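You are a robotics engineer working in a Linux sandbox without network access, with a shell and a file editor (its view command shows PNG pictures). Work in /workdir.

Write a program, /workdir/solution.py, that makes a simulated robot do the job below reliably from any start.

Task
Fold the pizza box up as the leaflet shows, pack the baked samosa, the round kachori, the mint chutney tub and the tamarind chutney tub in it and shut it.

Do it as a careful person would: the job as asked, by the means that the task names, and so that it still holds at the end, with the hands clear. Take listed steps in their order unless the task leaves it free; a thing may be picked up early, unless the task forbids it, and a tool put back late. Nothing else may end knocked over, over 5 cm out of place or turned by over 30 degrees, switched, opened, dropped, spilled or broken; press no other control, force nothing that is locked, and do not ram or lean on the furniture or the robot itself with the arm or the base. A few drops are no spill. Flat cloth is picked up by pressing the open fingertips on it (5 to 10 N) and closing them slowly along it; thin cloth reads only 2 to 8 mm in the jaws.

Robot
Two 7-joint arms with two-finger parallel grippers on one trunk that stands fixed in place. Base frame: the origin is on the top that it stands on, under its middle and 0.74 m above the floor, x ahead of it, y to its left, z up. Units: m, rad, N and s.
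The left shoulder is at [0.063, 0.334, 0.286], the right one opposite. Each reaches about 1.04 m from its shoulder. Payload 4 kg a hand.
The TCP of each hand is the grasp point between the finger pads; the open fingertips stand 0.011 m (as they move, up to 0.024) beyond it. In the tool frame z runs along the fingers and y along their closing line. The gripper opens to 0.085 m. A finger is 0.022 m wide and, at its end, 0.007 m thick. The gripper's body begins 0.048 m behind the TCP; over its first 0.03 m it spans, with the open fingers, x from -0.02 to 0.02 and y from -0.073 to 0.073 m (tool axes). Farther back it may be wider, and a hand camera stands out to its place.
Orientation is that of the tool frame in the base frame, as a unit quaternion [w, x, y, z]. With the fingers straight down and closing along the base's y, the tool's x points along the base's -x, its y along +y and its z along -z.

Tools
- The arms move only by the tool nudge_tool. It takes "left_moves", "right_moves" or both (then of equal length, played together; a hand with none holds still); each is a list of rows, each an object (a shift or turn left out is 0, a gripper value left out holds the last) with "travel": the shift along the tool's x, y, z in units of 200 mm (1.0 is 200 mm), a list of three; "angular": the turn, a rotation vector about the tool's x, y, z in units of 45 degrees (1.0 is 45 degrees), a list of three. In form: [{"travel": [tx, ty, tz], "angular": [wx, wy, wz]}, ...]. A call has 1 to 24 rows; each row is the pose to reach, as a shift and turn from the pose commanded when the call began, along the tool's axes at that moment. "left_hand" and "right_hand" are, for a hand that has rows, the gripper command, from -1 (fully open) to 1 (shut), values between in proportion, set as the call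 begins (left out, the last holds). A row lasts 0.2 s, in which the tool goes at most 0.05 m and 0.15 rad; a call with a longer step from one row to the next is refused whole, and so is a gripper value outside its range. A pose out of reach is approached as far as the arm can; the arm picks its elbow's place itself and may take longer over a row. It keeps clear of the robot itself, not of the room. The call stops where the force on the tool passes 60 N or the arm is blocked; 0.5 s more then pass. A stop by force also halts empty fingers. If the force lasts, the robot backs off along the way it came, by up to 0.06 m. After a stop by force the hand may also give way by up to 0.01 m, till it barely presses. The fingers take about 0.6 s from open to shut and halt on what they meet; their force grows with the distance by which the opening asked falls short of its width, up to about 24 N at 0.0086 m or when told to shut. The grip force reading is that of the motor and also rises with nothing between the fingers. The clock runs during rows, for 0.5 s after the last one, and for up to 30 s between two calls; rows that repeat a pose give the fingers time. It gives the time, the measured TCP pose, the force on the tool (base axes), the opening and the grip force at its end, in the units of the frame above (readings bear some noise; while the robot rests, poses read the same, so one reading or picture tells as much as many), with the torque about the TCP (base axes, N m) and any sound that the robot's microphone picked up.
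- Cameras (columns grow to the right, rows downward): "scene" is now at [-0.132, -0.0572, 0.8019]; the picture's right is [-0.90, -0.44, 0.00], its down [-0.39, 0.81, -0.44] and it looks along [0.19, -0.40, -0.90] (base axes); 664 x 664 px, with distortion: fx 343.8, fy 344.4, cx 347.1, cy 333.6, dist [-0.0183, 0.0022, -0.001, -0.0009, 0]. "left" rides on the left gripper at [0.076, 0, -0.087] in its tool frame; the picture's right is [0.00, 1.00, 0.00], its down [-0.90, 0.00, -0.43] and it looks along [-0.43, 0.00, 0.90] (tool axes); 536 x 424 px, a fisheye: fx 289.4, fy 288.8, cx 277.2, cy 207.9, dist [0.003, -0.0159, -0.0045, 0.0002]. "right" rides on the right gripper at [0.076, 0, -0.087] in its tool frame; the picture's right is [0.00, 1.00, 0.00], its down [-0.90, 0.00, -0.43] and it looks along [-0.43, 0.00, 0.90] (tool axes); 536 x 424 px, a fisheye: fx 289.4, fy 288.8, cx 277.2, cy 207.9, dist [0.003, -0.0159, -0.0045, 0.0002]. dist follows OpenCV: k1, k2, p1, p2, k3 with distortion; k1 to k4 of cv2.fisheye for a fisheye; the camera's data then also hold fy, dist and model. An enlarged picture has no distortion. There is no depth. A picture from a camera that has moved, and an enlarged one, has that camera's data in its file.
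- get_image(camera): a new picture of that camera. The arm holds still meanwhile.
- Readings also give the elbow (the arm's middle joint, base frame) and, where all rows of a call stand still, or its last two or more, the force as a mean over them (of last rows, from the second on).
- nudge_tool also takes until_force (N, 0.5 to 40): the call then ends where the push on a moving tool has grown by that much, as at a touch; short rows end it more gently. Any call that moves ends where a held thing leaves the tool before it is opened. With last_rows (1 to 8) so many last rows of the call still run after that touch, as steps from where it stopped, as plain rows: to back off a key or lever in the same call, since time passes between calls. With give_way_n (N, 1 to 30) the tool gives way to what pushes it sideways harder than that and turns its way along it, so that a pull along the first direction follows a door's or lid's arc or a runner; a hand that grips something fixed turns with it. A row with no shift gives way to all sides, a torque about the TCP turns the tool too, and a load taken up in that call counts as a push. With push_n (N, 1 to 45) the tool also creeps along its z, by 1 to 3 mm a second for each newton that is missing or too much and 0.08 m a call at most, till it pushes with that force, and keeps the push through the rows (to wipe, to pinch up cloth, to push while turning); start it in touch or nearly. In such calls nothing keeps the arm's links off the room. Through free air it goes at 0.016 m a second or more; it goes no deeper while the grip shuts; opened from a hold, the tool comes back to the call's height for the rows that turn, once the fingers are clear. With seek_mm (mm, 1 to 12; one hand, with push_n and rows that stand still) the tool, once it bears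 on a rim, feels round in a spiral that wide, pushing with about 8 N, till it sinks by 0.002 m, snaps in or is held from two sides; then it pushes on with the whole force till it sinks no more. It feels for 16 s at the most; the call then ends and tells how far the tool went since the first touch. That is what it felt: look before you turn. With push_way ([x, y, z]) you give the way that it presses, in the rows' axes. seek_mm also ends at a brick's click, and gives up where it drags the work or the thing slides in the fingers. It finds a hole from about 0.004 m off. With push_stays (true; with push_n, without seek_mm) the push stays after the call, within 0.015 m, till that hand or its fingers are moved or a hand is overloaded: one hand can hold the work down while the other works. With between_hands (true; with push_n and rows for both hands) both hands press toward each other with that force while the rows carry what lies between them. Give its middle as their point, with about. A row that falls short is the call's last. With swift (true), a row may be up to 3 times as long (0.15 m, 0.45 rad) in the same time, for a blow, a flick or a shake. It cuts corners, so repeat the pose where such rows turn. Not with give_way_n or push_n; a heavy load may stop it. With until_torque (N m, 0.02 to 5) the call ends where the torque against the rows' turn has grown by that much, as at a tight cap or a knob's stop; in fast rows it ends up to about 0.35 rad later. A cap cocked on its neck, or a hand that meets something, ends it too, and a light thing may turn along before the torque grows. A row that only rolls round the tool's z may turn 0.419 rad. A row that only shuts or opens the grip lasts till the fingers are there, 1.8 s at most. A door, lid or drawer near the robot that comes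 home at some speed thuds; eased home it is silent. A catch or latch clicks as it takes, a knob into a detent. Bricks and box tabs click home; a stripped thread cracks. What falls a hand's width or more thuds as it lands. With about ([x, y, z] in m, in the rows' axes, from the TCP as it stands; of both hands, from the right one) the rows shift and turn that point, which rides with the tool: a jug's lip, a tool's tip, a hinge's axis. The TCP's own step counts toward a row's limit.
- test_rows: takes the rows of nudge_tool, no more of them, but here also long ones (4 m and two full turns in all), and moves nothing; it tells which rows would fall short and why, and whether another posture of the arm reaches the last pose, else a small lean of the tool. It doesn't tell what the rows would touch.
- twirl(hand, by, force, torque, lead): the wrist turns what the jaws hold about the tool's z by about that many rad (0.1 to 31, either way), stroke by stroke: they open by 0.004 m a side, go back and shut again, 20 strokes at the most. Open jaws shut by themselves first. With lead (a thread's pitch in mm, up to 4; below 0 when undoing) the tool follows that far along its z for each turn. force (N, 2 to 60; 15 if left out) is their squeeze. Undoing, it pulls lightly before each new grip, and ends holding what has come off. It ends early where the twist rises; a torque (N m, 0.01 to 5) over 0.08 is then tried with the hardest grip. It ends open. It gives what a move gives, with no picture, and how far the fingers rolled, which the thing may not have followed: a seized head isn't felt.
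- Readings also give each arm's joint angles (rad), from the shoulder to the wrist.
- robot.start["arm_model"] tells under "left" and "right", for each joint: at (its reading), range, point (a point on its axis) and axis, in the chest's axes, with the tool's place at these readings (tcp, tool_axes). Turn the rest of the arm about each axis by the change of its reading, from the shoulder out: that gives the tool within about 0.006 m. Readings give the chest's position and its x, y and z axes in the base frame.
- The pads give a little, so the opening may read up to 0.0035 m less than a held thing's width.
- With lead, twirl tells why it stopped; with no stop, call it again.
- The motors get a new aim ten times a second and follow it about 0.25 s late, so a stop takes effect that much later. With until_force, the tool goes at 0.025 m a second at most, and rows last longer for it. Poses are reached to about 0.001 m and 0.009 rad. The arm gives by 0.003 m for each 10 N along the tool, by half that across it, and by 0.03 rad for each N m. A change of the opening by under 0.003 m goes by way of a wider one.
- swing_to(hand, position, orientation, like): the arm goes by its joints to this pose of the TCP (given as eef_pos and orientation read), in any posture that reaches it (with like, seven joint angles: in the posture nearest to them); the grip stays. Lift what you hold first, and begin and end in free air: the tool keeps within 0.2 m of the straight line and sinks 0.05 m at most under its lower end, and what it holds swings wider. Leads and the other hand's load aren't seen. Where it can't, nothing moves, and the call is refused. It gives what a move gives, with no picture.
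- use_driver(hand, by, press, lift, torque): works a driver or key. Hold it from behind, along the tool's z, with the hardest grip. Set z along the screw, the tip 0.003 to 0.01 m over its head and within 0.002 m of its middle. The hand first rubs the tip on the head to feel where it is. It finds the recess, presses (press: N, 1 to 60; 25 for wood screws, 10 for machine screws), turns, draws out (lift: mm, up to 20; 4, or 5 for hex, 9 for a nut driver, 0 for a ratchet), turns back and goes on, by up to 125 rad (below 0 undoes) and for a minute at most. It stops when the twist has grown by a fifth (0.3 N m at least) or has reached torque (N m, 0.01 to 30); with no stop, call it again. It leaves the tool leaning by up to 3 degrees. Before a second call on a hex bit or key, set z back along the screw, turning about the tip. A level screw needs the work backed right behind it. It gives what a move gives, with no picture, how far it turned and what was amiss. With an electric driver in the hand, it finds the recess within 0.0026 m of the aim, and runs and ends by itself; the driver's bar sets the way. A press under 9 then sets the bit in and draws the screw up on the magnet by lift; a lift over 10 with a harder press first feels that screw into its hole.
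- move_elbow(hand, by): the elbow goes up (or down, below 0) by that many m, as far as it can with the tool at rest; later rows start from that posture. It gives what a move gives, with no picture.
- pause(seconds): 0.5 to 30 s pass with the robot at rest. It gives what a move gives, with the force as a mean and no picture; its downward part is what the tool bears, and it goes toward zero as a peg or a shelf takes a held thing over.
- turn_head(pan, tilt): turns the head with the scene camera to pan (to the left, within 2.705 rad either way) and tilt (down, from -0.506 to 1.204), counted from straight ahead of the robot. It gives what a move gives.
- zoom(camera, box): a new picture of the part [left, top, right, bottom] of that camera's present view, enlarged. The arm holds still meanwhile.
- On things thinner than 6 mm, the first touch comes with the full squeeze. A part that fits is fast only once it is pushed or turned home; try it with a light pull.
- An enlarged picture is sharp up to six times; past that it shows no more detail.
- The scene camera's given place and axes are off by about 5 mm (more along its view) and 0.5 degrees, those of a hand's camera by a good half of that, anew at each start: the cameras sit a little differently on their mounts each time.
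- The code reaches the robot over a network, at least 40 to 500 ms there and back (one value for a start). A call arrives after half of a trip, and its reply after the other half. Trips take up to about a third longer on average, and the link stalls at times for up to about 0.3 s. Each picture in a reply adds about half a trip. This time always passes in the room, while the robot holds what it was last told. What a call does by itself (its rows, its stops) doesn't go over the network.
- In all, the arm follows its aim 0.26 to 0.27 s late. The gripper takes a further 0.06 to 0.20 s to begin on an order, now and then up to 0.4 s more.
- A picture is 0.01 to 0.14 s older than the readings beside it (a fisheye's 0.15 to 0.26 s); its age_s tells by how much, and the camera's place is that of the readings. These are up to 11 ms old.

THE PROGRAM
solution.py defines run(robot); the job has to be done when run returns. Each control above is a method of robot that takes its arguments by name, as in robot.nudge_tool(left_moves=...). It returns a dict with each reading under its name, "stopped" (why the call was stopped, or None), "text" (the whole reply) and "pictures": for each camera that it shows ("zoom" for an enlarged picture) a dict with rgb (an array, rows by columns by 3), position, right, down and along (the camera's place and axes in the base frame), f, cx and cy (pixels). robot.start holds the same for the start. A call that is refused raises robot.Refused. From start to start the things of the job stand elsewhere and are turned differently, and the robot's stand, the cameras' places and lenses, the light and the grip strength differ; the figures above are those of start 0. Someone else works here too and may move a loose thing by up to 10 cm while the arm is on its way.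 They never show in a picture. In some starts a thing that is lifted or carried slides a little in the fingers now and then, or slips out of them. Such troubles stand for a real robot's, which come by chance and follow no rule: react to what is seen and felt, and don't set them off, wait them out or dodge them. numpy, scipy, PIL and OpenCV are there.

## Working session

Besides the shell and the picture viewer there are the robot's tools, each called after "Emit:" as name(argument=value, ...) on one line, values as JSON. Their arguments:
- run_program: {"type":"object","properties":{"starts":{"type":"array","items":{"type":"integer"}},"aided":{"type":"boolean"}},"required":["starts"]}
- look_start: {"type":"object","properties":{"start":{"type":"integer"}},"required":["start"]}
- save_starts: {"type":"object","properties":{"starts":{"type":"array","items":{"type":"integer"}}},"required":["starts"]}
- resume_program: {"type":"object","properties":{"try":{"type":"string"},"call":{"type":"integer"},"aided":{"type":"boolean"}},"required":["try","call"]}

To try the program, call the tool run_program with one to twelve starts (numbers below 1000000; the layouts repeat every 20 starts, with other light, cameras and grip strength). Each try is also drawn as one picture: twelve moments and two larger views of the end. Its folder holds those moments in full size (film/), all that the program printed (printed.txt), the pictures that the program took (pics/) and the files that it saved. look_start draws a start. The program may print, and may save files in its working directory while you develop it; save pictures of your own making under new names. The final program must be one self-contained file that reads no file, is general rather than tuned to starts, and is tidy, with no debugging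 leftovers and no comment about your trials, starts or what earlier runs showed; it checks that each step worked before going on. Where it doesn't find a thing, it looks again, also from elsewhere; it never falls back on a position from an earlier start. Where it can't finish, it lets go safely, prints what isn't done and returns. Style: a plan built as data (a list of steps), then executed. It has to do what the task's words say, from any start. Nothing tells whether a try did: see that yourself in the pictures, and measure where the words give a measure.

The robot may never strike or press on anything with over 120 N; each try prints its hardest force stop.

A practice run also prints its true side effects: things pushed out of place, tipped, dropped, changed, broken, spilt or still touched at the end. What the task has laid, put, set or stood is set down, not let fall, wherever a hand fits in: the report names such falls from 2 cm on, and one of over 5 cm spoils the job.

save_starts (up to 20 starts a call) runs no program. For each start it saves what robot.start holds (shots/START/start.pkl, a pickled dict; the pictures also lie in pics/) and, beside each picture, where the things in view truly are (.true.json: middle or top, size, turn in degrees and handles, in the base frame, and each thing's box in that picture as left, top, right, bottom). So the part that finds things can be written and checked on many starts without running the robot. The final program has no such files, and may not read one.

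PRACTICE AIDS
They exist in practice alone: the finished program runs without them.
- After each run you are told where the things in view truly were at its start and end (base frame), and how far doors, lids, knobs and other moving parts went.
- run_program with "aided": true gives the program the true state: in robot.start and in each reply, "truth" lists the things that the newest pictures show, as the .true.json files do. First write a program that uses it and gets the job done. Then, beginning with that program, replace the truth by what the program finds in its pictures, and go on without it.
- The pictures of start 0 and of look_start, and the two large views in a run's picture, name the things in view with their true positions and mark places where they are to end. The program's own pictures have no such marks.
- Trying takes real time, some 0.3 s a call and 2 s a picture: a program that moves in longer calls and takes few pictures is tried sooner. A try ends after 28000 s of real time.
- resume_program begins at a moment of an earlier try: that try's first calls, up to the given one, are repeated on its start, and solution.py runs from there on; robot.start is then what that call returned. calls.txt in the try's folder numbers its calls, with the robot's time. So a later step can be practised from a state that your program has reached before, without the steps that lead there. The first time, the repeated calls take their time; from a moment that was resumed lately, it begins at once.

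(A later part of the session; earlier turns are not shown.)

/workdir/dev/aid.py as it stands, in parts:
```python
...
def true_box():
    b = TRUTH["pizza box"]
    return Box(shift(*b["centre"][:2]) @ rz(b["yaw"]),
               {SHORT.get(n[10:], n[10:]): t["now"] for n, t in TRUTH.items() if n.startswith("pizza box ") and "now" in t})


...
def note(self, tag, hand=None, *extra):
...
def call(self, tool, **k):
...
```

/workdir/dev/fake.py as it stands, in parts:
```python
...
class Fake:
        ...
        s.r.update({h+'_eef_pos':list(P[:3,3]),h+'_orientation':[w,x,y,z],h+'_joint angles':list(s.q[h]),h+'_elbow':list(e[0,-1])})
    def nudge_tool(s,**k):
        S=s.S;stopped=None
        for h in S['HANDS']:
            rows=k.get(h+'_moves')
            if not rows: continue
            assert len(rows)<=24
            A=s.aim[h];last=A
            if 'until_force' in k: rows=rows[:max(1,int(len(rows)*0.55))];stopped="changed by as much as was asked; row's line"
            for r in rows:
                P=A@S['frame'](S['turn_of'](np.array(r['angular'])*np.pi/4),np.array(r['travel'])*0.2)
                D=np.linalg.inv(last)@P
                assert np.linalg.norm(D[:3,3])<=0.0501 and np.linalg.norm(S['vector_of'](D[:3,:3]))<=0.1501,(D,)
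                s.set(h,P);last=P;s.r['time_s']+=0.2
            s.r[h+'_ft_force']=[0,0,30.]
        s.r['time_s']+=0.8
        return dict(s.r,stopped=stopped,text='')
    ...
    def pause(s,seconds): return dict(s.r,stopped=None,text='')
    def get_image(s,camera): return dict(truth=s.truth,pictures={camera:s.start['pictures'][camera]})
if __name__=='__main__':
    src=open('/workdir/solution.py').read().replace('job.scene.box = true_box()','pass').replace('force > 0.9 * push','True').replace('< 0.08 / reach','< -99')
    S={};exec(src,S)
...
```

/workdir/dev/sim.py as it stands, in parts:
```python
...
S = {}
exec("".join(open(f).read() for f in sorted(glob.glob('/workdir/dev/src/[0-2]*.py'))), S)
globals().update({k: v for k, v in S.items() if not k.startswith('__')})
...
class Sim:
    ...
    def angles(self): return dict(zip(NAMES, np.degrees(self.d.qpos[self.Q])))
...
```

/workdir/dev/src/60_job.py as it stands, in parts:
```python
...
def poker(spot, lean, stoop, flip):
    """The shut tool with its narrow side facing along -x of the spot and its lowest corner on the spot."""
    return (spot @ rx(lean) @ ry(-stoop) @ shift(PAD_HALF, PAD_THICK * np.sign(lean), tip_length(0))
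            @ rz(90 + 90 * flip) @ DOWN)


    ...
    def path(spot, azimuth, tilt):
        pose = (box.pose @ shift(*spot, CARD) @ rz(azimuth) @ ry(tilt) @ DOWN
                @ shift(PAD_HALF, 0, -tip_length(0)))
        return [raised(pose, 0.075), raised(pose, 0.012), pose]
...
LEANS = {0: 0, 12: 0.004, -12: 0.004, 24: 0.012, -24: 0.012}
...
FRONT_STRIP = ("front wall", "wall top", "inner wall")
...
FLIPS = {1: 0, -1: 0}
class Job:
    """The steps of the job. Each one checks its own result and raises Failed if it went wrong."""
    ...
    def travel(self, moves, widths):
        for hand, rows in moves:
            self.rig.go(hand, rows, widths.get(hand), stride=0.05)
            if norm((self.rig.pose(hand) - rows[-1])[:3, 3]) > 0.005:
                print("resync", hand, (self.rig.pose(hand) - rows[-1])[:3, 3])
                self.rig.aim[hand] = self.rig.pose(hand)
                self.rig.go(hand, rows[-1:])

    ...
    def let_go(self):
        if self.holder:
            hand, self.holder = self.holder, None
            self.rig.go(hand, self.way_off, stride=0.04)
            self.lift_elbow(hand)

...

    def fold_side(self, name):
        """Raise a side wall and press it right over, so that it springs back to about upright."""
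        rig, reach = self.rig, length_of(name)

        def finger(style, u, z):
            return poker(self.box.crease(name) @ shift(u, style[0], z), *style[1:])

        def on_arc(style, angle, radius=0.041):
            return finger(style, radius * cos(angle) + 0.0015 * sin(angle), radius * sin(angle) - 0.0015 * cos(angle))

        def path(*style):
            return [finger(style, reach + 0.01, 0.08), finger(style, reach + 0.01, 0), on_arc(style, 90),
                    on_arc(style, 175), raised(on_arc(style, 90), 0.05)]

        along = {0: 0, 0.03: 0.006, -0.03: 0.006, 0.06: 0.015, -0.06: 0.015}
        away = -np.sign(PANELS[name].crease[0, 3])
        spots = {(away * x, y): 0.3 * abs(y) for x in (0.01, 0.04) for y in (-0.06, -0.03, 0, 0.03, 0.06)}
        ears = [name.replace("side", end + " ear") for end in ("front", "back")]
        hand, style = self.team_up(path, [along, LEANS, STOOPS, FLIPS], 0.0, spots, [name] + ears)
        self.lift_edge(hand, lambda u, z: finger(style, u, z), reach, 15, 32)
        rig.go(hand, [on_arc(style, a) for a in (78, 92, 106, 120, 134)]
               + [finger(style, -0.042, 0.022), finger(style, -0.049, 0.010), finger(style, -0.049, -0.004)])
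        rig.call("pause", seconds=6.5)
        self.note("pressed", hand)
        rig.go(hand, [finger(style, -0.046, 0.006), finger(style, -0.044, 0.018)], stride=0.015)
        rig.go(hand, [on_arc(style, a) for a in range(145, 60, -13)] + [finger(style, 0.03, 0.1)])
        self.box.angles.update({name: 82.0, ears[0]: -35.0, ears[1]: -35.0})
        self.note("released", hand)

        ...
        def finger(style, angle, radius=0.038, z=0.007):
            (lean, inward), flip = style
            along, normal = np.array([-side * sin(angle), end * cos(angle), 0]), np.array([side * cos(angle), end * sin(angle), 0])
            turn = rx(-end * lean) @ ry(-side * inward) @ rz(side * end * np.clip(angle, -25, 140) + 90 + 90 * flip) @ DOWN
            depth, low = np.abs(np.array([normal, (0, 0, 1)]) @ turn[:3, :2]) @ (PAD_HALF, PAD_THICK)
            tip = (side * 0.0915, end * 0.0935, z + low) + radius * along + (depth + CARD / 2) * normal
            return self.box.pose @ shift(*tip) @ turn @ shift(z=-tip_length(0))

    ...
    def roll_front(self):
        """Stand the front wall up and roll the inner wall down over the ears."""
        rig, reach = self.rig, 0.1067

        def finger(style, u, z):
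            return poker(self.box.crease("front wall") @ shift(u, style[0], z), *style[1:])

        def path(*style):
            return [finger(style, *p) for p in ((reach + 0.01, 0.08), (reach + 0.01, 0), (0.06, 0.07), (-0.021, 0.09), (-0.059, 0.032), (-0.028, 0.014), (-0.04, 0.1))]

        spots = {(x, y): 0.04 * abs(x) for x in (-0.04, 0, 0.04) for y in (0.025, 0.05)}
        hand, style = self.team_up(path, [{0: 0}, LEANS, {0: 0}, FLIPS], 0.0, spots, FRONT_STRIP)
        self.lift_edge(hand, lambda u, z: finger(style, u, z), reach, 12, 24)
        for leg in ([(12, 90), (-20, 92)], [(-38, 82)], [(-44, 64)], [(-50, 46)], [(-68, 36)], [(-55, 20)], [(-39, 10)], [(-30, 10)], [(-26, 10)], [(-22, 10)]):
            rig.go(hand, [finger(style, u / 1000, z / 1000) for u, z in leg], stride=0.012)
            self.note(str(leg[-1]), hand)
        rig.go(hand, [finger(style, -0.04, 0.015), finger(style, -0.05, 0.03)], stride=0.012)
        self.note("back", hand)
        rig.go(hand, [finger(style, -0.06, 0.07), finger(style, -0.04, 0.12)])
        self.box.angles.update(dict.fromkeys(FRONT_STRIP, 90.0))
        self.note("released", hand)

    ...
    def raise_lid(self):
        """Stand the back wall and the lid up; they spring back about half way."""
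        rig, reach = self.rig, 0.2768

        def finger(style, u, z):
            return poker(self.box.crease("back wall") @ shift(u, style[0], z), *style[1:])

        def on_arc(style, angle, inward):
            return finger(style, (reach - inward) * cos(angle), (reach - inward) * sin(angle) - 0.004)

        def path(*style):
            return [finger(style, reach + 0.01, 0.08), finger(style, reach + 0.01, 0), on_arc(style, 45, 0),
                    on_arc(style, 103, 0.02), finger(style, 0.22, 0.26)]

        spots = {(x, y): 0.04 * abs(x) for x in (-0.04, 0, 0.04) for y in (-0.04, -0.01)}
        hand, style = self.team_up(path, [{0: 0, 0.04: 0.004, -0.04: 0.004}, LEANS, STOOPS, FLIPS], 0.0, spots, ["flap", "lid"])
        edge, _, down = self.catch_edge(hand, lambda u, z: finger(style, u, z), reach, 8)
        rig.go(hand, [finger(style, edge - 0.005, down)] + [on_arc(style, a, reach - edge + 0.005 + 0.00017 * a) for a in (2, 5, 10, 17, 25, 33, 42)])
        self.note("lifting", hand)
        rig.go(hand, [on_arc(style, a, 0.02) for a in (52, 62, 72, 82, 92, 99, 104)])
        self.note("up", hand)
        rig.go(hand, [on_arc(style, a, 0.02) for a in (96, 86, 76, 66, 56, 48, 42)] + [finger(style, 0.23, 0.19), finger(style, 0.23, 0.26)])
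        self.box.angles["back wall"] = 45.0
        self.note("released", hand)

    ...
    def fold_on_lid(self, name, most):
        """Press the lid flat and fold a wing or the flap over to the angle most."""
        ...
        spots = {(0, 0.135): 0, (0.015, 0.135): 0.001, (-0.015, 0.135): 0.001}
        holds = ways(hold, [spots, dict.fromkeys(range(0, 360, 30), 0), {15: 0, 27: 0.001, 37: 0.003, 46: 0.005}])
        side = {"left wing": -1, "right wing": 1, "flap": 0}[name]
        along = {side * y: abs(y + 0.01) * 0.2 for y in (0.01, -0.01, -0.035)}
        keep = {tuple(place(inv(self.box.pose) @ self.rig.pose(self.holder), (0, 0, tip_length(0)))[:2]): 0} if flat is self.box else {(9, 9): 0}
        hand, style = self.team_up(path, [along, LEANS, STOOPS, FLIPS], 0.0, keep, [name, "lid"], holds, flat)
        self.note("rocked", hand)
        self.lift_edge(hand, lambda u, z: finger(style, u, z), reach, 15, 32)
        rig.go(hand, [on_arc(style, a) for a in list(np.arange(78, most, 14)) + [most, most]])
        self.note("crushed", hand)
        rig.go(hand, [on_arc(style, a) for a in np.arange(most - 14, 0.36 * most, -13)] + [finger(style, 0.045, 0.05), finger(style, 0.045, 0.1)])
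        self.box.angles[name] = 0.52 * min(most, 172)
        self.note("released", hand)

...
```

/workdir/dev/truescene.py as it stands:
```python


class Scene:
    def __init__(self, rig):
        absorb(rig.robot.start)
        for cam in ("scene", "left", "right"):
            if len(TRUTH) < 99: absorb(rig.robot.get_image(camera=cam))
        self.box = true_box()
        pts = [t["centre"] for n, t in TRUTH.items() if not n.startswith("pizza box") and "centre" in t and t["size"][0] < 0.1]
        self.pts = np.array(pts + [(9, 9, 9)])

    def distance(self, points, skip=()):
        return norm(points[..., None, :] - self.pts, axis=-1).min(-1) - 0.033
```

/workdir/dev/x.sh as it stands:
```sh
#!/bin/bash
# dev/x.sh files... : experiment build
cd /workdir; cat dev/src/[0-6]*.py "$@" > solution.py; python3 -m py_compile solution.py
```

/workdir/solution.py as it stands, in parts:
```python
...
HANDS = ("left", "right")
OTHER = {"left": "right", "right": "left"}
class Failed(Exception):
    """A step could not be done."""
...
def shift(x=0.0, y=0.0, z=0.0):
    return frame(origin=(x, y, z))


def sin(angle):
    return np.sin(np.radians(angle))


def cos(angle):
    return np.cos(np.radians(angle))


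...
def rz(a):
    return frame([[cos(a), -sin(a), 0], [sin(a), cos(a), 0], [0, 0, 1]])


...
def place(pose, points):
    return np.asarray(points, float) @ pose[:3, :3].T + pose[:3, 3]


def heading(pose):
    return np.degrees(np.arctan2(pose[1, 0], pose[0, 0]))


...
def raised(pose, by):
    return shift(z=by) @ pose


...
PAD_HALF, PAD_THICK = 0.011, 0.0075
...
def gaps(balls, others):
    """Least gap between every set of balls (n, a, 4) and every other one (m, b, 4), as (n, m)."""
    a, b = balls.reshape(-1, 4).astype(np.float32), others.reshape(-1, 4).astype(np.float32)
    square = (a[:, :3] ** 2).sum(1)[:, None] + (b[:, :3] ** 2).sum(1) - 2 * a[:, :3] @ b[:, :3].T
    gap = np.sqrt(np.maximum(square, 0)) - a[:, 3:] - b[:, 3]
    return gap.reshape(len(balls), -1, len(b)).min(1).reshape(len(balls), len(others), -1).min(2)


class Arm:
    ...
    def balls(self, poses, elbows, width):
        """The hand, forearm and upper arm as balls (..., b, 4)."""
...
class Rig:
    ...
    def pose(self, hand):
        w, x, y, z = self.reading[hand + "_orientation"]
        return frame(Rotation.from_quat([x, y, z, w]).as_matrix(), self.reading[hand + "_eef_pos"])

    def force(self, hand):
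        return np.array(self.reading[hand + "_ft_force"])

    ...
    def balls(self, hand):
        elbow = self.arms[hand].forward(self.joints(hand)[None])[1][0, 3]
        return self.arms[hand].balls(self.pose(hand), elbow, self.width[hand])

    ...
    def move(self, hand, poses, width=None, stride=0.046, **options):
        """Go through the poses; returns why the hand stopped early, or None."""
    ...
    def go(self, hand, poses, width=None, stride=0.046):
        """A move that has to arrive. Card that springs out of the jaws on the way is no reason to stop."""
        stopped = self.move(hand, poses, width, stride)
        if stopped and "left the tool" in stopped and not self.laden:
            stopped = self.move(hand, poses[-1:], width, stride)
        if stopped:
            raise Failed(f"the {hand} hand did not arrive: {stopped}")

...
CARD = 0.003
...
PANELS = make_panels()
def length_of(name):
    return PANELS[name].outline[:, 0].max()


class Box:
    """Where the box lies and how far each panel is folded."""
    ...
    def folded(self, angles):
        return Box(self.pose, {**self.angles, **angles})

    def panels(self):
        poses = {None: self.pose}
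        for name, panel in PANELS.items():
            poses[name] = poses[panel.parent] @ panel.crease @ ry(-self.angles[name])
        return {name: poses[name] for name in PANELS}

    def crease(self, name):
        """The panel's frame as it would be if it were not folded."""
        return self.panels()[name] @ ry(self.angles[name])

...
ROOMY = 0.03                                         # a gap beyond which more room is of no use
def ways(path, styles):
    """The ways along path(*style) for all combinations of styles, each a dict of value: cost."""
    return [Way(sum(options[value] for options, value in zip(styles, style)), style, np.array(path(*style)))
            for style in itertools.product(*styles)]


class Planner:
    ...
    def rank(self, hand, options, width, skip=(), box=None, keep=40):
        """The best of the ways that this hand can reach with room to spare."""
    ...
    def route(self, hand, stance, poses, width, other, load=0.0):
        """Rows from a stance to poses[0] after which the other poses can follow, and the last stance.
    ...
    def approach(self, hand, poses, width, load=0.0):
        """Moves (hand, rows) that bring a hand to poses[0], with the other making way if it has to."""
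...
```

```bash
cd /workdir
python3 - <<'E'
p='dev/src/60_job.py'; s=open(p).read()
s=s.replace('''               + [finger(style, -0.042, 0.022), finger(style, -0.049, 0.010), finger(style, -0.049, -0.004)])
        rig.call("pause", seconds=6.5)
''','''               + [finger(style, -0.042, 0.022), finger(style, -0.049, 0.010)])
        self.bear_down(hand, 28, 7.5)
''')
s=s.replace('''    def fold_side(self''','''    def bear_down(self, hand, force, seconds):
        """Press straight down with about this force for a while: a crease sets the more, the longer it is held."""
        for _ in range(4):
            missing = force - self.rig.force(hand)[2]
            if missing < 0.15 * force:
                break
            self.rig.go(hand, [raised(self.rig.aim[hand], -missing / 2900)], stride=0.005)
        self.rig.call("pause", seconds=seconds)

    def fold_side(self''')
s=s.replace('''        for leg in ([(12, 90), (-20, 92)], [(-38, 82)], [(-44, 64)], [(-50, 46)], [(-68, 36)], [(-55, 20)], [(-39, 10)], [(-30, 10)], [(-26, 10)], [(-22, 10)]):
            rig.go(hand, [finger(style, u / 1000, z / 1000) for u, z in leg], stride=0.012)
            self.note(str(leg[-1]), hand)
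        rig.go(hand, [finger(style, -0.04, 0.015), finger(style, -0.05, 0.03)], stride=0.012)
''','''        rig.go(hand, [finger(style, u / 1000, z / 1000) for u, z in ((12, 90), (-20, 92), (-38, 82), (-44, 64), (-50, 46), (-68, 36))], stride=0.012)
        self.roll_home(hand, lambda u, z: finger(style, u, z))

    def roll_home(self, hand, finger):
        rig = self.rig
        rig.go(hand, [finger(u / 1000, z / 1000) for u, z in ((-56, 18), (-42, 5), (-35, 5))], stride=0.012)
        self.note("floor", hand)
        for u, z in ((-26, 13), (-20, 17), (-14, 20), (-8, 22), (-2, 23), (4, 23)):
            rig.go(hand, [finger(u / 1000, z / 1000)], stride=0.004)
            clicked = rig.heard
            self.note(f"{u} {z}", hand)
            if clicked or norm(rig.force(hand)) > 42:
                break
        rig.go(hand, [finger(-0.025, 0.014), finger(-0.05, 0.03)], stride=0.012)
''')
s=s.replace('''        rig.go(hand, [finger(style, -0.06, 0.07), finger(style, -0.04, 0.12)])''','''        rig.go(hand, [finger(-0.06, 0.07), finger(-0.04, 0.12)])''')
s=s.replace('''        rig.go(hand, [on_arc(style, a) for a in list(np.arange(78, most, 14)) + [most, most]])
''','''        rig.go(hand, [on_arc(style, a) for a in list(np.arange(78, most, 14)) + [most]])
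        if most > 160:
            self.bear_down(hand, 14, 3)
''')
s=s.replace('''self.box.angles["back wall"] = 45.0''','''self.box.angles["back wall"] = 42.0''')
s+='''
    def shut(self):
        """One hand swings the lid over and presses it down; the other tucks the flap in."""
        rig, planner, box = self.rig, self.planner, self.box

        def behind(style, angle, radius, below=0.0):
            """The pushing finger on the lid's back, this far from its hinge."""
            wall = min(90, angle, 50 + (angle - 50) * 0.68)
            lid = box.folded({"back wall": wall, "lid": angle - wall}).panels()["lid"]
            spot = shift(*place(lid, (radius, 0, -CARD / 2)) - (0, 0, below)) @ rz(heading(box.pose) + 90)
            return poker(spot, *style)

        def before(style, y, z):
            return poker(box.pose @ shift(0, y, z + 2 * PAD_HALF * sin(style[1])) @ rz(-90), *style)

        def hinge(angle):
            return 0.095 + length_of("lid") * cos(angle)

        def swing(*style):
            return [behind(style, 24, 0.1826, -0.07)] + [behind(style, a, 0.1826, 0.018) for a in (24, 60, 88)] + [behind(style, 130, 0.125), behind(style, 180, 0.1)]

        def guide(*style):
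            return [before(style, -0.115, 0.11), before(style, -0.1, 0.025), before(style, -0.14, 0.085), before(style, -0.068, 0.059)]

        self.let_go()
        skip = ["back wall", "lid", "flap", "left wing", "right wing"]
        backs, fronts = ways(swing, [LEANS, {0: 0, 10: 0.006}, FLIPS]), ways(guide, [LEANS, {10: 0, 20: 0.004}, FLIPS])
        pairs = [(b.score + f.score + min(gaps(b.balls[-2:], f.balls).min(), ROOMY), b, f) for hand in HANDS
                 for b in planner.rank(hand, backs, 0.0, skip, keep=8) for f in planner.rank(OTHER[hand], fronts, 0.0, skip, keep=8)
                 if gaps(b.balls[-2:], f.balls).min() > 0.012]
        for _, back, front in sorted(pairs, key=lambda pair: -pair[0]):
            for moves, there, aside in itertools.islice(planner.approach(front.hand, front.way.poses[:2], 0.0), 2):
                found = planner.route(back.hand, aside, back.way.poses, 0.0, there.balls)
                if found:
                    break
            else:
                continue
            break
        else:
            raise Failed("the hands have no room for this")
        b, f = back.way.style, front.way.style
        print("  shut", back.hand, b, f)
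        self.travel(moves, {front.hand: 0.0})
        rig.go(front.hand, [before(f, -0.115, 0.025), before(f, -0.1, 0.025)], stride=0.025)
        self.travel([(back.hand, found[0])], {back.hand: 0.0})
        rig.go(back.hand, [behind(b, a, 0.1826, 0.018) for a in (24, 36, 48, 58, 68, 78, 88)]
               + [behind(b, a, r) for a, r in ((98, 0.16), (108, 0.148), (118, 0.135))], stride=0.025)
        self.note("upright", front.hand)
        rig.go(front.hand, [before(f, -0.125, 0.03), before(f, -0.14, 0.085)], stride=0.025)
        rig.go(back.hand, [behind(b, a, r) for a, r in ((128, 0.125), (138, 0.116), (148, 0.108), (160, 0.1))], stride=0.02)
        self.note("down", back.hand)
        rig.go(front.hand, [before(f, -0.112, 0.077), before(f, -0.098, 0.065), before(f, hinge(160) + 0.008, 0.059)], stride=0.012)
        self.note("tucked", front.hand)
        for angle, over in ((166, 0.008), (171, 0.007), (176, 0.003)):
            rig.go(front.hand, [before(f, hinge(angle) + over, 0.059)], stride=0.006)
            rig.go(back.hand, [behind(b, angle, 0.1)], stride=0.006)
            self.note(str(angle), back.hand)
        rig.go(front.hand, [before(f, -0.115, 0.062), before(f, -0.125, 0.12)], stride=0.02)
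        rig.go(back.hand, [behind(b, 180, 0.1)], stride=0.006)
        self.bear_down(back.hand, 14, 3)
        self.note("pressed", back.hand)
        rig.go(back.hand, [behind(b, 180, 0.1, -0.01), behind(b, 180, 0.1, -0.1)], stride=0.02)
        self.note("shut", back.hand)
'''
open(p,'w').write(s)
E
cat > dev/e10.py <<'E'


def run(robot):
    job = Job(robot)
    def do(f, *a):
        print("--", f.__name__, *[x for x in a if isinstance(x, str)])
        f(*a)
        job.scene.box = true_box()
    try:
        if "resume":
            rig = job.rig
            job.holder, job.way_off = "left", []
            tool = inv(job.box.pose) @ rig.pose("right")
            flip = 1 if tool[1, 0] * (inv(job.box.pose) @ poker(job.box.crease("front wall"), 0, 0, 1))[1, 0] > 0 else -1
            job.roll_home("right", lambda u, z: poker(job.box.crease("front wall") @ shift(u, 0, z), 0, 0, flip))
            rig.move("left", [raised(rig.aim["left"], 0.1)]); rig.aim["left"] = rig.pose("left"); job.holder = None
            job.note("free", "right"); job.scene.box = true_box()
            if job.box.angles["front wall"] < 80: return
        do(job.carry_box, shift(0.344, -0.26))
        do(job.raise_lid)
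        for n, most in (("right wing", 168), ("left wing", 168), ("flap", 110)):
            job.let_go()
            job.note("unrocked", "left"); job.scene.box = true_box()
            job.fold_on_lid(n, most)
        job.let_go()
        job.note("unrocked", "left"); job.scene.box = true_box()
        for n, x, y in (("baked samosa", -1, 1), ("round kachori", 1, -1), ("mint chutney tub", 1, 1), ("tamarind chutney tub", -1, -1)):
            try: do(job.move_item, n, job.box.pose @ shift(0.035 * x, 0.035 * y, CARD) @ rz(45 * x * y))
            except Failed as e: print("FAILED", e)
        do(job.shut)
    except Failed as e:
        print("FAILED", e)
    job.let_go()
    job.note("end", "right")
E
sed -i 's/job.scene.box = true_box()$/job.scene.box = true_box()/' dev/e10.py
dev/x.sh dev/aid.py dev/truescene.py dev/e10.py
cat > /tmp/f.py <<'E'
import sys; sys.path.insert(0,'/workdir/dev')
from fake import *
src=open('/workdir/solution.py').read().replace('force > 0.9 * push','True').replace('< 0.08 / reach','< -99').replace('if "resume":','job.scene.box=Box(shift(.349,-.24),{n:90 for n in PANELS if "side" in n or "ear" in n or n in FRONT_STRIP})\n        if 0:')
src=src.replace('job.note("unrocked", "left"); job.scene.box = true_box()','job.scene.box = Box(shift(.344,-.26),job.box.angles)').replace('job.scene.box = true_box()','pass')
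S={};exec(src,S);S['Job'].note=lambda *a:None
f=Fake(S,3);S['run'](f);print(f.r['time_s'])
E
cd /tmp; time python3 f.py
```

```text
-- carry_box
-- raise_lid
  team ('left', (0.04, 0, 0, 1)) holder [ 0.    -0.029 -0.006] [-0.   -0.26  0.97] cpu 1.9
  team ('left', (-0.01, 0, 0, 1)) holder [-0.011  0.194  0.085] [-0.36 -0.    0.93] cpu 5.0
  team ('right', (0.01, 0, 0, 1)) holder [-0.007  0.196  0.087] [ 0.62 -0.2   0.76] cpu 2.1
  team ('left', (0.0, 0, 0, 1)) holder [-0.008  0.204  0.091] [ 0.39 -0.76  0.51] cpu 2.0
-- move_item baked samosa
-- move_item round kachori
-- move_item mint chutney tub
-- move_item tamarind chutney tub
FAILED no way to the box
-- shut
FAILED the hands have no room for this
258.7999999999965
real	0m15.257s
user	0m22.203s
sys	0m0.437s
```

```bash
cd /tmp; cat >> f.py <<'E'
E
sed -i 's/^S={};exec(src,S)/src=src.replace("        pairs = [(b.score","        print([(h,[(round(c.score,3),c.way.style) for c in planner.rank(h,w,0.0,skip,keep=3)]) for h in HANDS for w in (backs,fronts)])\\n        pairs = [(b.score").replace("        for _, back, front in","        print(len(pairs))\\n        for _, back, front in")\nS={};exec(src,S)/' f.py; python3 f.py | tail -4
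```

```text
[('left', [(0.045, (0, 0, 1)), (0.045, (0, 0, -1)), (0.041, (12, 0, 1))]), ('left', [(np.float64(0.034), (0, 20, 1)), (np.float64(0.034), (0, 20, -1)), (np.float64(0.03), (12, 20, 1))]), ('right', [(0.045, (0, 0, 1)), (0.045, (0, 0, -1)), (0.041, (12, 0, 1))]), ('right', [(np.float64(0.037), (0, 10, 1)), (np.float64(0.037), (0, 10, -1)), (np.float64(0.035), (0, 20, 1))])]
0
FAILED the hands have no room for this
258.7999999999965
```

```bash
cd /workdir; python3 - <<'E'
p='dev/src/60_job.py'; s=open(p).read()
s=s.replace("z + 2 * PAD_HALF * sin(style[1])) @ rz(-90)","z - 2 * PAD_HALF * sin(style[1])) @ rz(-90)")
s=s.replace("[LEANS, {0: 0, 10: 0.006}, FLIPS]), ways(guide, [LEANS, {10: 0, 20: 0.004}, FLIPS])","[LEANS, {0: 0, -10: 0.004}, FLIPS]), ways(guide, [LEANS, {-10: 0, -20: 0.004}, FLIPS])")
s=s.replace("""            spot = shift(*place(lid, (radius""","""            below -= 2 * PAD_HALF * max(0, sin(angle - 180 - style[1]))
            spot = shift(*place(lid, (radius""")
s=s.replace("skip, keep=8) for f in planner.rank(OTHER[hand], fronts, 0.0, skip, keep=8)","skip) for f in planner.rank(OTHER[hand], fronts, 0.0, skip)")
open(p,'w').write(s)
E
dev/x.sh dev/aid.py dev/truescene.py dev/e10.py; cd /tmp; python3 f.py | tail -4
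```

```text
[('left', [(0.045, (0, 0, 1)), (0.045, (0, 0, -1)), (0.041, (0, -10, 1))]), ('left', []), ('right', [(0.045, (0, 0, 1)), (0.045, (0, 0, -1)), (0.041, (0, -10, 1))]), ('right', [(np.float64(0.042), (0, -10, 1)), (np.float64(0.042), (0, -10, -1)), (0.041, (0, -20, 1))])]
143
  shut left (0, 0, 1) (0, -20, 1)
288.1999999999957
```

Emit:
resume_program(try="033_start23", call=112, aided=true)

```text
start 23: the program ran to its end; ended at 349 s after 88 calls; force stops 1, the hardest at 60 N; side effects: none; picture: runs/034_start23/film.png
truly, at the start (base frame, m): pizza box middle [0.246, -0.214, 0.002], turned -4.0 degrees; baked samosa middle [0.037, 0.167, 0.013], turned -169.0 degrees; pizza box inside top [0.246, -0.212, 0.003], turned -4.0 degrees; round kachori middle [0.287, 0.276, 0.014], turned 102.0 degrees; mint chutney tub middle [0.167, 0.204, 0.016], turned -11.0 degrees; tamarind chutney tub middle [0.356, 0.193, 0.016], turned -114.0 degrees; pizza box right back ear middle [0.371, -0.1, 0.002], turned to 0.0 degrees (shut 90.0, open 0.0); pizza box right lid wing middle [0.369, 0.021, 0.002], turned to 0.0 degrees (shut 90.0, open 0.0); pizza box right side middle [0.363, -0.222, 0.002], turned to 0.0 degrees (shut 90.0, open 0.0); pizza box back wall middle [0.254, -0.092, 0.002], turned to -0.0 degrees (shut 90.0, open 0.0); pizza box lid middle [0.262, 0.025, 0.002], turned to 0.0 degrees (shut 90.0, open 0.0); pink cone lid middle [0.295, 0.425, 0.01], turned 90.0 degrees; pizza box lid flap middle [0.27, 0.137, 0.002], turned to 0.0 degrees (shut 90.0, open 0.0); pizza box right front ear middle [0.354, -0.344, 0.002], turned to -0.0 degrees (shut 90.0, open 0.0); brown cone lid middle [0.295, 0.515, 0.01],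 turned 90.0 degrees; rose kulfi cone middle [0.19, 0.34, 0.056], turned 90.0 degrees
truly, at the end (base frame, m): pizza box middle [0.342, -0.261, 0.002], turned 0.0 degrees; baked samosa middle [0.037, 0.167, 0.013], turned -169.0 degrees; pizza box inside top [0.342, -0.259, 0.004], turned 0.0 degrees; round kachori middle [0.287, 0.276, 0.014], turned 102.0 degrees; mint chutney tub middle [0.167, 0.204, 0.016], turned -11.0 degrees; tamarind chutney tub middle [0.356, 0.193, 0.016], turned -114.0 degrees; pizza box left lid wing middle [0.234, -0.018, 0.008], turned to 4.9 degrees (shut 90.0, open 0.0); pizza box lid middle [0.341, -0.021, 0.006], turned to 5.0 degrees (shut 90.0, open 0.0); pizza box right lid wing middle [0.424, -0.019, 0.026], turned to 101.4 degrees (shut 90.0, open 0.0); pizza box back wall middle [0.341, -0.138, 0.002], turned to -2.5 degrees (shut 90.0, open 0.0); pizza box right back ear middle [0.405, -0.164, 0.029], turned to 82.3 degrees (shut 90.0, open 0.0); pizza box left back ear middle [0.278, -0.163, 0.029], turned to 81.3 degrees (shut 90.0, open 0.0); pizza box lid flap middle [0.341, 0.091, 0.013], turned to 0.9 degrees (shut 90.0, open 0.0); pizza box left side middle [0.25, -0.261, 0.028], turned to 89.8 degrees (shut 90.0, open 0.0); pizza box right side middle [0.433, -0.261, 0.028], turned to 89.9 degrees (shut 90.0, open 0.0); pizza box wall top middle [0.342, -0.355, 0.053], turned to 76.4 degrees (shut 90.0, open 0.0)
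truly, parts that move: pizza box right back ear turns from 90 (shut) to 0 (open) degrees: 0 at the start, -78.8 to 160.9 on the way, 82.3 at the end; pizza box right lid wing turns from 90 (shut) to 0 (open) degrees: 0 at the start, 0 to 172 on the way, 101.4 at the end; pizza box right side turns from 90 (shut) to 0 (open) degrees: 0 at the start, 0 to 162.1 on the way, 89.9 at the end; pizza box back wall turns from 90 (shut) to 0 (open) degrees: -0 at the start, -3.3 to 0.6 on the way, -2.5 at the end; pizza box lid turns from 90 (shut) to 0 (open) degrees: 0 at the start, -0.7 to 7.6 on the way, 5 at the end; pizza box lid flap turns from 90 (shut) to 0 (open) degrees: 0 at the start, 0 to 0.9 on the way, 0.9 at the end; pizza box right front ear turns from 90 (shut) to 0 (open) degrees: -0 at the start, -78.9 to 159.7 on the way, 91.5 at the end; pizza box inner wall turns from 90 (shut) to 0 (open) degrees: 0 at the start, 0 to 110 on the way, 102.6 at the end
92 rbe=82 ls=90 lfe=90 lbe=81 | off [ 0. -1.] 0.0 tilt 0 F [ 0.2  0.7 -0.6] H 42.9 w 0.0003 
270s up: fw=90 wt=76 iw=103 l=8 rs=90 rfe=92 rbe=82 ls=90 lfe=90 lbe=81 | off [ 0. -1.] 0.0 tilt 0 F [-0.1 -0.7  0. ] H 42.5 w 0.0003 
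273s released: fw=90 wt=76 iw=103 l=8 rs=90 rfe=92 rbe=82 ls=90 lfe=90 lbe=81 | off [ 0. -1.] 0.0 tilt 0 F [ 0.2 -1.7  0.5] H 41.9 w 0.0003 
275s unrocked: fw=90 wt=76 iw=103 l=8 rs=90 rfe=92 rbe=82 ls=90 lfe=90 lbe=81 | off [0. 0.] 0.0 tilt 0 F [-0.3 -0.6  0.5] H 0.3 w 0.0003 
  team ('left', (-0.01, 0, 0, 1)) holder [-0.008  0.226  0.027] [-0.64  0.27  0.72] cpu 3.3
293s rocked: fw=90 wt=76 iw=103 bw=-3 l=4 rs=90 rfe=92 rbe=82 ls=90 lfe=90 lbe=81 | off [0.     0.3507] 0.0 tilt 0 F [ 0.3 -0.7 -0.6] H 42.5 w 0.0003 
297s caught: fw=90 wt=76 iw=103 bw=-3 l=4 rs=90 rfe=92 rbe=82 rw=2 ls=90 lfe=90 lbe=81 | off [0.     0.3507] 0.0 tilt 0 F [15.1 -2.6 -0.6] H 42.6 w 0.0003 0.041 0.0126 -0.0045 
299s scrubbed: fw=90 wt=76 iw=103 bw=-3 l=3 rs=90 rfe=92 rbe=82 rw=10 ls=90 lfe=90 lbe=81 | off [0.     0.3507] 0.0 tilt 0 F [ 0.7  0.5 -0.5] H 42.3 w 0.0003 
302s lifted: fw=90 wt=76 iw=103 bw=-3 l=3 rs=90 rfe=92 rbe=82 rw=64 ls=90 lfe=90 lbe=81 | off [0.     0.3507] 0.0 tilt 0 F [ 4.5 -1.1 -1.2] H 42.6 w 0.0003 
311s crushed: fw=90 wt=76 iw=103 bw=-3 l=3 rs=90 rfe=92 rbe=82 rw=172 ls=90 lfe=90 lbe=81 | off [0.     0.3507] 0.0 tilt 1 F [-1.7  3.4 12.8] H 42.3 w 0.0003 
314s released: fw=90 wt=76 iw=103 bw=-3 l=3 rs=90 rfe=92 rbe=82 rw=101 ls=90 lfe=90 lbe=81 | off [0.     0.3507] 0.0 tilt 1 F [0.3 0.  0.4] H 41.4 w 0.0003 
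318s unrocked: fw=90 wt=76 iw=103 bw=-2 l=6 rs=90 rfe=92 rbe=82 rw=101 ls=90 lfe=90 lbe=81 | off [0.     0.3507] 0.0 tilt 1 F [0.1 0.3 0. ] H 0.2 w 0.0003 
  team ('left', (0.01, 0, 0, 1)) holder [-0.007  0.231  0.017] [ 0.73 -0.05  0.68] cpu 1.0
338s rocked: fw=90 wt=76 iw=103 bw=-3 l=2 rs=90 rfe=92 rbe=82 rw=101 ls=90 lfe=90 lbe=81 | off [ 0.     -0.0601] 0.0 tilt 1 F [0.7 0.1 0.1] H 41.4 w 0.0003 
341s caught: fw=90 wt=76 iw=103 bw=-3 l=2 rs=90 rfe=92 rbe=82 rw=101 ls=90 lfe=90 lbe=81 | off [ 0.     -0.0601] 0.0 tilt 1 F [-18.8   1.5   8.9] H 41.8 w 0.0003 0.0435 0.0104 -0.0045 
FAILED the left hand did not arrive: stopped in row 9 (left hand): the force on the tool passed its limit at 60 N (the readings are from after the stop); the commanded pose is now the measured one
349s end: fw=90 wt=76 iw=103 bw=-2 l=5 rs=90 rfe=92 rbe=82 rw=101 ls=90 lfe=90 lbe=81 lw=5 | off [ 2.     -1.0601] 0.0 tilt 1 F [0.1 0.5 0.1] H 0.1 w 0.0
```

```bash
cd /workdir; head -18 runs/034_start23/printed.txt | sed 's/rs=90 rfe=9. rbe=82 ls=90 lfe=90 lbe=8. //' | cut -c1-200; tail -22 runs/034_start23/log.txt | cut -c1-150; grep -n "" runs/034_start23/calls.txt | sed -n '113,160p' | tr '\n' ';' | sed 's/nudge_tool/n/g; s/get_image/i/g'
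```

```text
220s floor: fw=89 wt=96 iw=64 | off [ 0. -1.] 0.0 tilt 0 F [ 0.2 18.1  8.4] H 43.4 w 0.0 
222s -26 13: fw=89 wt=84 iw=81 | off [ 0. -6.] -1.0 tilt 0 F [ 0.9 17.   0.6] H 39.4 w 0.0 
223s -20 17: fw=89 wt=73 iw=100 | off [ 0. -7.] -1.0 tilt 0 F [ 0.6 16.5 -2.6] H 39.5 w 0.0 
224s -14 20: fw=90 wt=70 iw=110 | off [-1. -7.] -1.0 tilt 0 F [ 1.1 18.5 -4. ] H 40.2 w 0.0 
225s -8 22: fw=90 wt=70 iw=110 | off [ -1. -10.] -1.0 tilt 0 F [ 1.4 23.6 -8.2] H 37.4 w 0.0 
227s -2 23: fw=90 wt=70 iw=110 | off [ -2. -15.] -1.0 tilt 0 F [ 0.1 28.7 -9.7] H 34.5 w 0.0 
228s 4 23: fw=90 wt=70 iw=110 | off [ -2. -20.] -1.0 tilt 0 F [ 1.4 29.2 -8.5] H 36.1 w 0.0 
230s back: fw=90 wt=75 iw=104 | off [ -2. -16.] -1.0 tilt 0 F [-0.1 -0.2 -0.4] H 39.6 w 0.0 
231s released: fw=90 wt=75 iw=104 | off [ -2. -16.] -1.0 tilt 0 F [ 0.3  0.1 -0.2] H 38.2 w 0.0 
233s free: fw=90 wt=75 iw=104 | off [-3. -6.] -1.0 tilt 0 F [-0.4  0.4  0.1] H -0.5 w 0.0 
-- carry_box
244s carried: fw=90 wt=75 iw=104 | off [-4.  0.] 0.0 tilt 0 F [ 0.  -0.2 -0.7] H -0.2 w 0.04 
-- raise_lid
  team ('left', (0.04, 0, 0, 1)) holder [ 0.    -0.029  0.005] [-0.01 -0.26  0.97] cpu 1.0
266s caught: fw=90 wt=76 iw=103 | off [0. 0.] 0.0 tilt 0 F [ 2.3 12.   6.2] H 42.2 w 0.0003 0.2765 0.0053 -0.0025 
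268s lifting: fw=90 wt=76 iw=103 l=8 | off [ 0. -1.] 0.0 tilt 0 F [ 0.2  0.7 -0.6] H 42.9 w 0.0003 
270s up: fw=90 wt=76 iw=103 l=8 | off [ 0. -1.] 0.0 tilt 0 F [-0.1 -0.7  0. ] H 42.5 w 0.0003 
273s released: fw=90 wt=76 iw=103 l=8 | off [ 0. -1.] 0.0 tilt 0 F [ 0.2 -1.7  0.5] H 41.9 w 0.0003 
305.2 rt1.5 nudge l n1  tip [ 66.  226.5  10. ] F [-0.6  0.9  4.6] O [-1.   1.2 43. ] w 0.0003 q [ 0.87  0.79  0.11  1.65 -0.12  0.71 -0.7 ] 
306.0 rt2.2 nudge l n1  tip [ 65.3 226.2   6.9] F [-1.7 -0.8  5.7] O [-0.5  1.4 42.7] w 0.0003 q [ 0.87  0.79  0.1   1.66 -0.12  0.7  -0.7 ] 
306.9 rt1.9 nudge l n1  tip [ 65.3 226.2   6.8] F [-2.5  1.6 10.3] O [-0.1  1.3 43.1] w 0.0003 q [ 0.87  0.79  0.1   1.66 -0.12  0.7  -0.7 ] 
307.7 rt2.1 nudge l n1  tip [ 65.2 226.2   6.7] F [-2.   2.9 12.9] O [-0.9  0.8 42.2] w 0.0003 q [ 0.87  0.79  0.1   1.65 -0.12  0.7  -0.7 ] 
311.3 rt8.2 pause r n0  tip [ -8.1 227.2   9.9] F [-1.4  0.  42.3] O [-1.7  3.4 12.8] w 0.0 q [ 1.79  0.99  0.54  1.95  0.53  0.66 -2.42] 
314.3 rt6.7 nudge l n11  tip [143.3 227.9 103.8] F [0.3 0.  0.4] O [ 0.3  0.6 41.4] w 0.0003 q [ 0.77  0.74  0.12  1.36 -0.09  1.04 -0.63] 
316.9 rt5.2 nudge r n9  tip [ -8.  205.6  83.2] F [ 1.   0.3 -1. ] O [-0.3  0.   0.2] w 0.0 q [ 1.81  0.78  0.58  2.04  0.56  0.74 -2.32] 
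318.2 rt2.4 move_ r n0  tip [ -7.6 205.5  83.1] F [-0.2  0.   0.2] O [0.1 0.3 0. ] w 0.0 q [ 1.7   0.74  0.43  2.03  0.68  0.8  -2.44] 
322.4 rt7.1 nudge l n12  tip [ 81.8 560.1 295. ] F [0.1 0.5 0.1] O [-0.4  0.3  0.6] w 0.0003 q [-0.17  0.15 -0.3   1.67  0.05  1.33  1.44] 
326.9 rt8.0 nudge r n19  tip [ -7.5 210.   71.9] F [ 0.3 -0.4 -0.7] O [ 0.6 -0.4  0.6] w 0.0 q [ 0.57  0.66 -0.44  1.78  0.4   0.98  0.09] 
331.3 rt7.8 nudge r n19  tip [ -6.7 215.7  74.1] F [ 1.1 -0.6 -0.1] O [ 1.2  0.7 -1.1] w 0.0 q [ 0.04  1.3  -1.12  1.28  0.43  1.6   2.08] 
333.5 rt4.7 nudge r n8  tip [ -7.4 231.6  10.2] F [-1.5 -5.7 24.6] O [ 0.3  0.1 -0.4] w 0.0 q [ 0.09  1.41 -1.06  1.23  0.48  1.54  2.12] 
334.6 rt2.7 nudge r n2  tip [ -7.4 231.5  10.1] F [-1.7  0.5 40.9] O [ 0.6 -0.6 -0.9] w 0.0 q [ 0.08  1.41 -1.06  1.23  0.47  1.53  2.13] 
337.8 rt7.7 nudge l n12  tip [-150.2  229.    83.8] F [0.7 0.1 0.1] O [-0.6  0.7 41.4] w 0.0003 q [ 0.74  0.57 -0.68  1.98  0.51  0.77  1.42] 
339.6 rt4.4 nudge l n5  tip [-148.3  229.    -0.1] F [-0.4 -0.1 -0.2] O [-1.5  0.9 41.8] w 0.0003 q [ 0.86  0.73 -0.51  2.05  0.69  0.54  1.27] 
341.0 rt4.2 nudge l n4  tip [-142.   228.5    0.1] F [-18.8   1.5   8.9] O [-0.8  0.6 41.8] w 0.0003 q [ 0.81  0.74 -0.54  2.03  0.68  0.56  1.32] 
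343.8 rt7.2 nudge l n9  tip [-144.6  230.    -0.2] F [1.3 0.7 1. ] O [ 0.3 -1.5  3.9] w 0.0003 q [ 0.85  0.73 -0.52  2.05  0.7   0.54  1.27] stopped i
       stops so far: 1, the hardest at 60 N / stopped in row 9 (left hand): the force on the tool passed its limit at 60 N (the readings are from afte
346.2 rt4.7 nudge r n9  tip [ -2.9 218.4  93.7] F [0.6 0.  0.9] O [ 0.5  0.  -0.4] w 0.0 q [ 0.04  1.28 -1.12  1.26  0.39  1.62  2.09] 
       stops so far: 1, the hardest at 60 N
348.8 rt5.1 move_ r n0  tip [ -3.1 218.   93.8] F [0.1 0.5 0.1] O [0.  0.2 0.1] w 0.0 q [ 0.38  0.99 -0.22  1.28 -0.23  1.59  2.65] 
       stops so far: 1, the hardest at 60 N
113:113 218.2 s i;114:114 218.4 s i;115:115 218.6 s i;116:116 220.3 s n;117:117 220.4 s i;118:118 221.9 s n;119:119 222.0 s i;120:120 223.1 s n;121:121 223.2 s i;122:122 224.3 s n;123:123 224.4 s i;124:124 225.4 s n;125:125 225.5 s i;126:126 226.6 s n;127:127 226.7 s i;128:128 227.8 s n;129:129 227.9 s i;130:130 229.9 s n;131:131 230.0 s i;132:132 231.3 s n;133:133 231.4 s i;134:134 232.7 s n;135:135 232.9 s i;136:136 235.2 s n;137:137 238.4 s n;138:138 239.4 s n;139:139 240.6 s n;140:140 241.5 s n;141:141 242.7 s n;142:142 243.7 s n;143:143 243.8 s i;144:144 248.2 s n;145:145 251.7 s n;146:146 254.9 s n;147:147 256.5 s n;148:148 257.4 s n;149:149 262.8 s n;150:150 264.4 s n;151:151 265.6 s n;152:152 265.8 s i;153:153 268.0 s n;154:154 268.1 s i;155:155 270.4 s n;156:156 270.5 s i;157:157 273.4 s n;158:158 273.5 s i;159:159 275.2 s n;160:160 275.3 s i;
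```

```bash
cd /workdir; ls runs/034_start23 runs/034_start23/film | tr '\n' ' '; head -16 runs/034_start23/log.txt | cut -c1-220; grep -il click runs/*/log.txt; grep -ih "sound\|thud\|heard" runs/*/log.txt | sort | uniq -c | head
```

```text
runs/034_start23: calls.txt film film.png log.txt pics printed.txt solution.py  runs/034_start23/film: 00_0s.png 01_21s.png 02_50s.png 03_70s.png 04_92s.png 05_119s.png 06_140s.png 07_180s.png 08_213s.png 09_243s.png 10_302s.png 11_349s.png 220.3 rt4.9 nudge r n5  tip [  1.5 -63.    9.4] F [ 0.2 18.1  8.4] O [-1.4  3.2 43.4] w 0.0 q [ 0.33  0.55  0.35  2.37 -0.69  0.31 -0.93] 
221.9 rt4.1 nudge r n4  tip [ -0.1 -72.5  14. ] F [ 1.2 17.   0.6] O [-0.9 -6.6 39.4] w 0.0 q [ 0.31  0.53  0.36  2.38 -0.67  0.33 -0.91] 
223.1 rt3.1 nudge r n2  tip [  1.1 -73.7  17.1] F [ 0.6 16.5 -2.6] O [-0.7 -7.2 39.5] w 0.0 q [ 0.3   0.52  0.38  2.37 -0.65  0.35 -0.91] 
224.3 rt3.2 nudge r n2  tip [  1. -78.  19.] F [ 1.1 18.5 -4. ] O [-0.9 -9.  40.2] w 0.0 q [ 0.3   0.52  0.4   2.37 -0.64  0.35 -0.91] 
225.4 rt4.3 nudge r n2  tip [  0.8 -81.1  19.1] F [ 1.4 23.6 -8.2] O [ -0.9 -13.7  37.4] w 0.0 q [ 0.29  0.52  0.4   2.37 -0.63  0.35 -0.9 ] 
226.6 rt3.9 nudge r n2  tip [  0.  -82.8  19.2] F [ 0.1 28.7 -9.7] O [  0.8 -18.5  34.5] w 0.0 q [ 0.27  0.52  0.39  2.37 -0.63  0.35 -0.88] 
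227.8 rt3.6 nudge r n2  tip [  0.4 -83.1  19.3] F [ 1.4 29.2 -8.5] O [ -1.  -18.3  36.1] w 0.0 q [ 0.26  0.52  0.39  2.37 -0.63  0.35 -0.87] 
229.9 rt6.1 nudge r n6  tip [  3.2 -36.   30.3] F [-0.1 -0.2 -0.4] O [ -0.1 -10.8  39.6] w 0.0 q [ 0.48  0.5   0.48  2.36 -0.6   0.4  -1.06] 
231.3 rt3.3 nudge r n3  tip [  2.8 -49.8 120.8] F [ 0.3  0.1 -0.2] O [ -1.2 -10.4  38.2] w 0.0 q [ 0.71  0.25  0.76  2.26 -0.27  0.71 -1.34] 
232.7 rt3.7 nudge l n3  tip [-12.3  82.9  75.8] F [-0.   0.4 -0.5] O [-0.4  0.4  0.1] w 0.0 q [ 0.7   1.   -0.56  1.09  0.25  1.28  1.99] 
235.2 rt3.7 nudge r n5  tip [ 76.7 -52.7 296.5] F [ 0.6 -1.8 -1. ] O [-1.1  0.4 -0.5] w 0.0 q [ 0.8   0.16  0.85  1.69 -0.12  1.34 -1.5 ] 
238.4 rt5.1 nudge l n13  tip [-95.4  -0.6  81.5] F [ 0.6 -0.1 -0.2] O [ 0.4  0.5 -0.5] w 0.0399 q [ 1.22  0.88 -0.06  1.16  0.05  1.1   0.3 ] 
239.4 rt1.9 nudge l n2  tip [-97.    0.2  24. ] F [-0.2 -1.1  0.5] O [ 0.1 -0.4  0.2] w 0.0399 q [ 1.22  0.95 -0.06  1.21  0.06  0.98  0.3 ] 
240.6 rt2.9 nudge l n1  tip [-97.    0.8  21.8] F [ 0.9  0.  -0.2] O [ 0.1 -0.1  0.2] w 0.0028 q [ 1.22  0.95 -0.06  1.21  0.06  0.98  0.3 ] 
241.5 rt2.6 nudge l n1  tip [-97.5 -16.4  21.6] F [-0.3 -0.2 -0.4] O [-0.2  0.3  0.5] w 0.0028 q [ 1.24  0.99 -0.05  1.13  0.05  1.03  0.28] 
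242.7 rt2.3 nudge l n1  tip [-97.5 -16.3  23.3] F [-1.4 -0.7  0.2] O [0.5 0.6 0.8] w 0.04 q [ 1.24  0.99 -0.05  1.13  0.05  1.03  0.28] 
```

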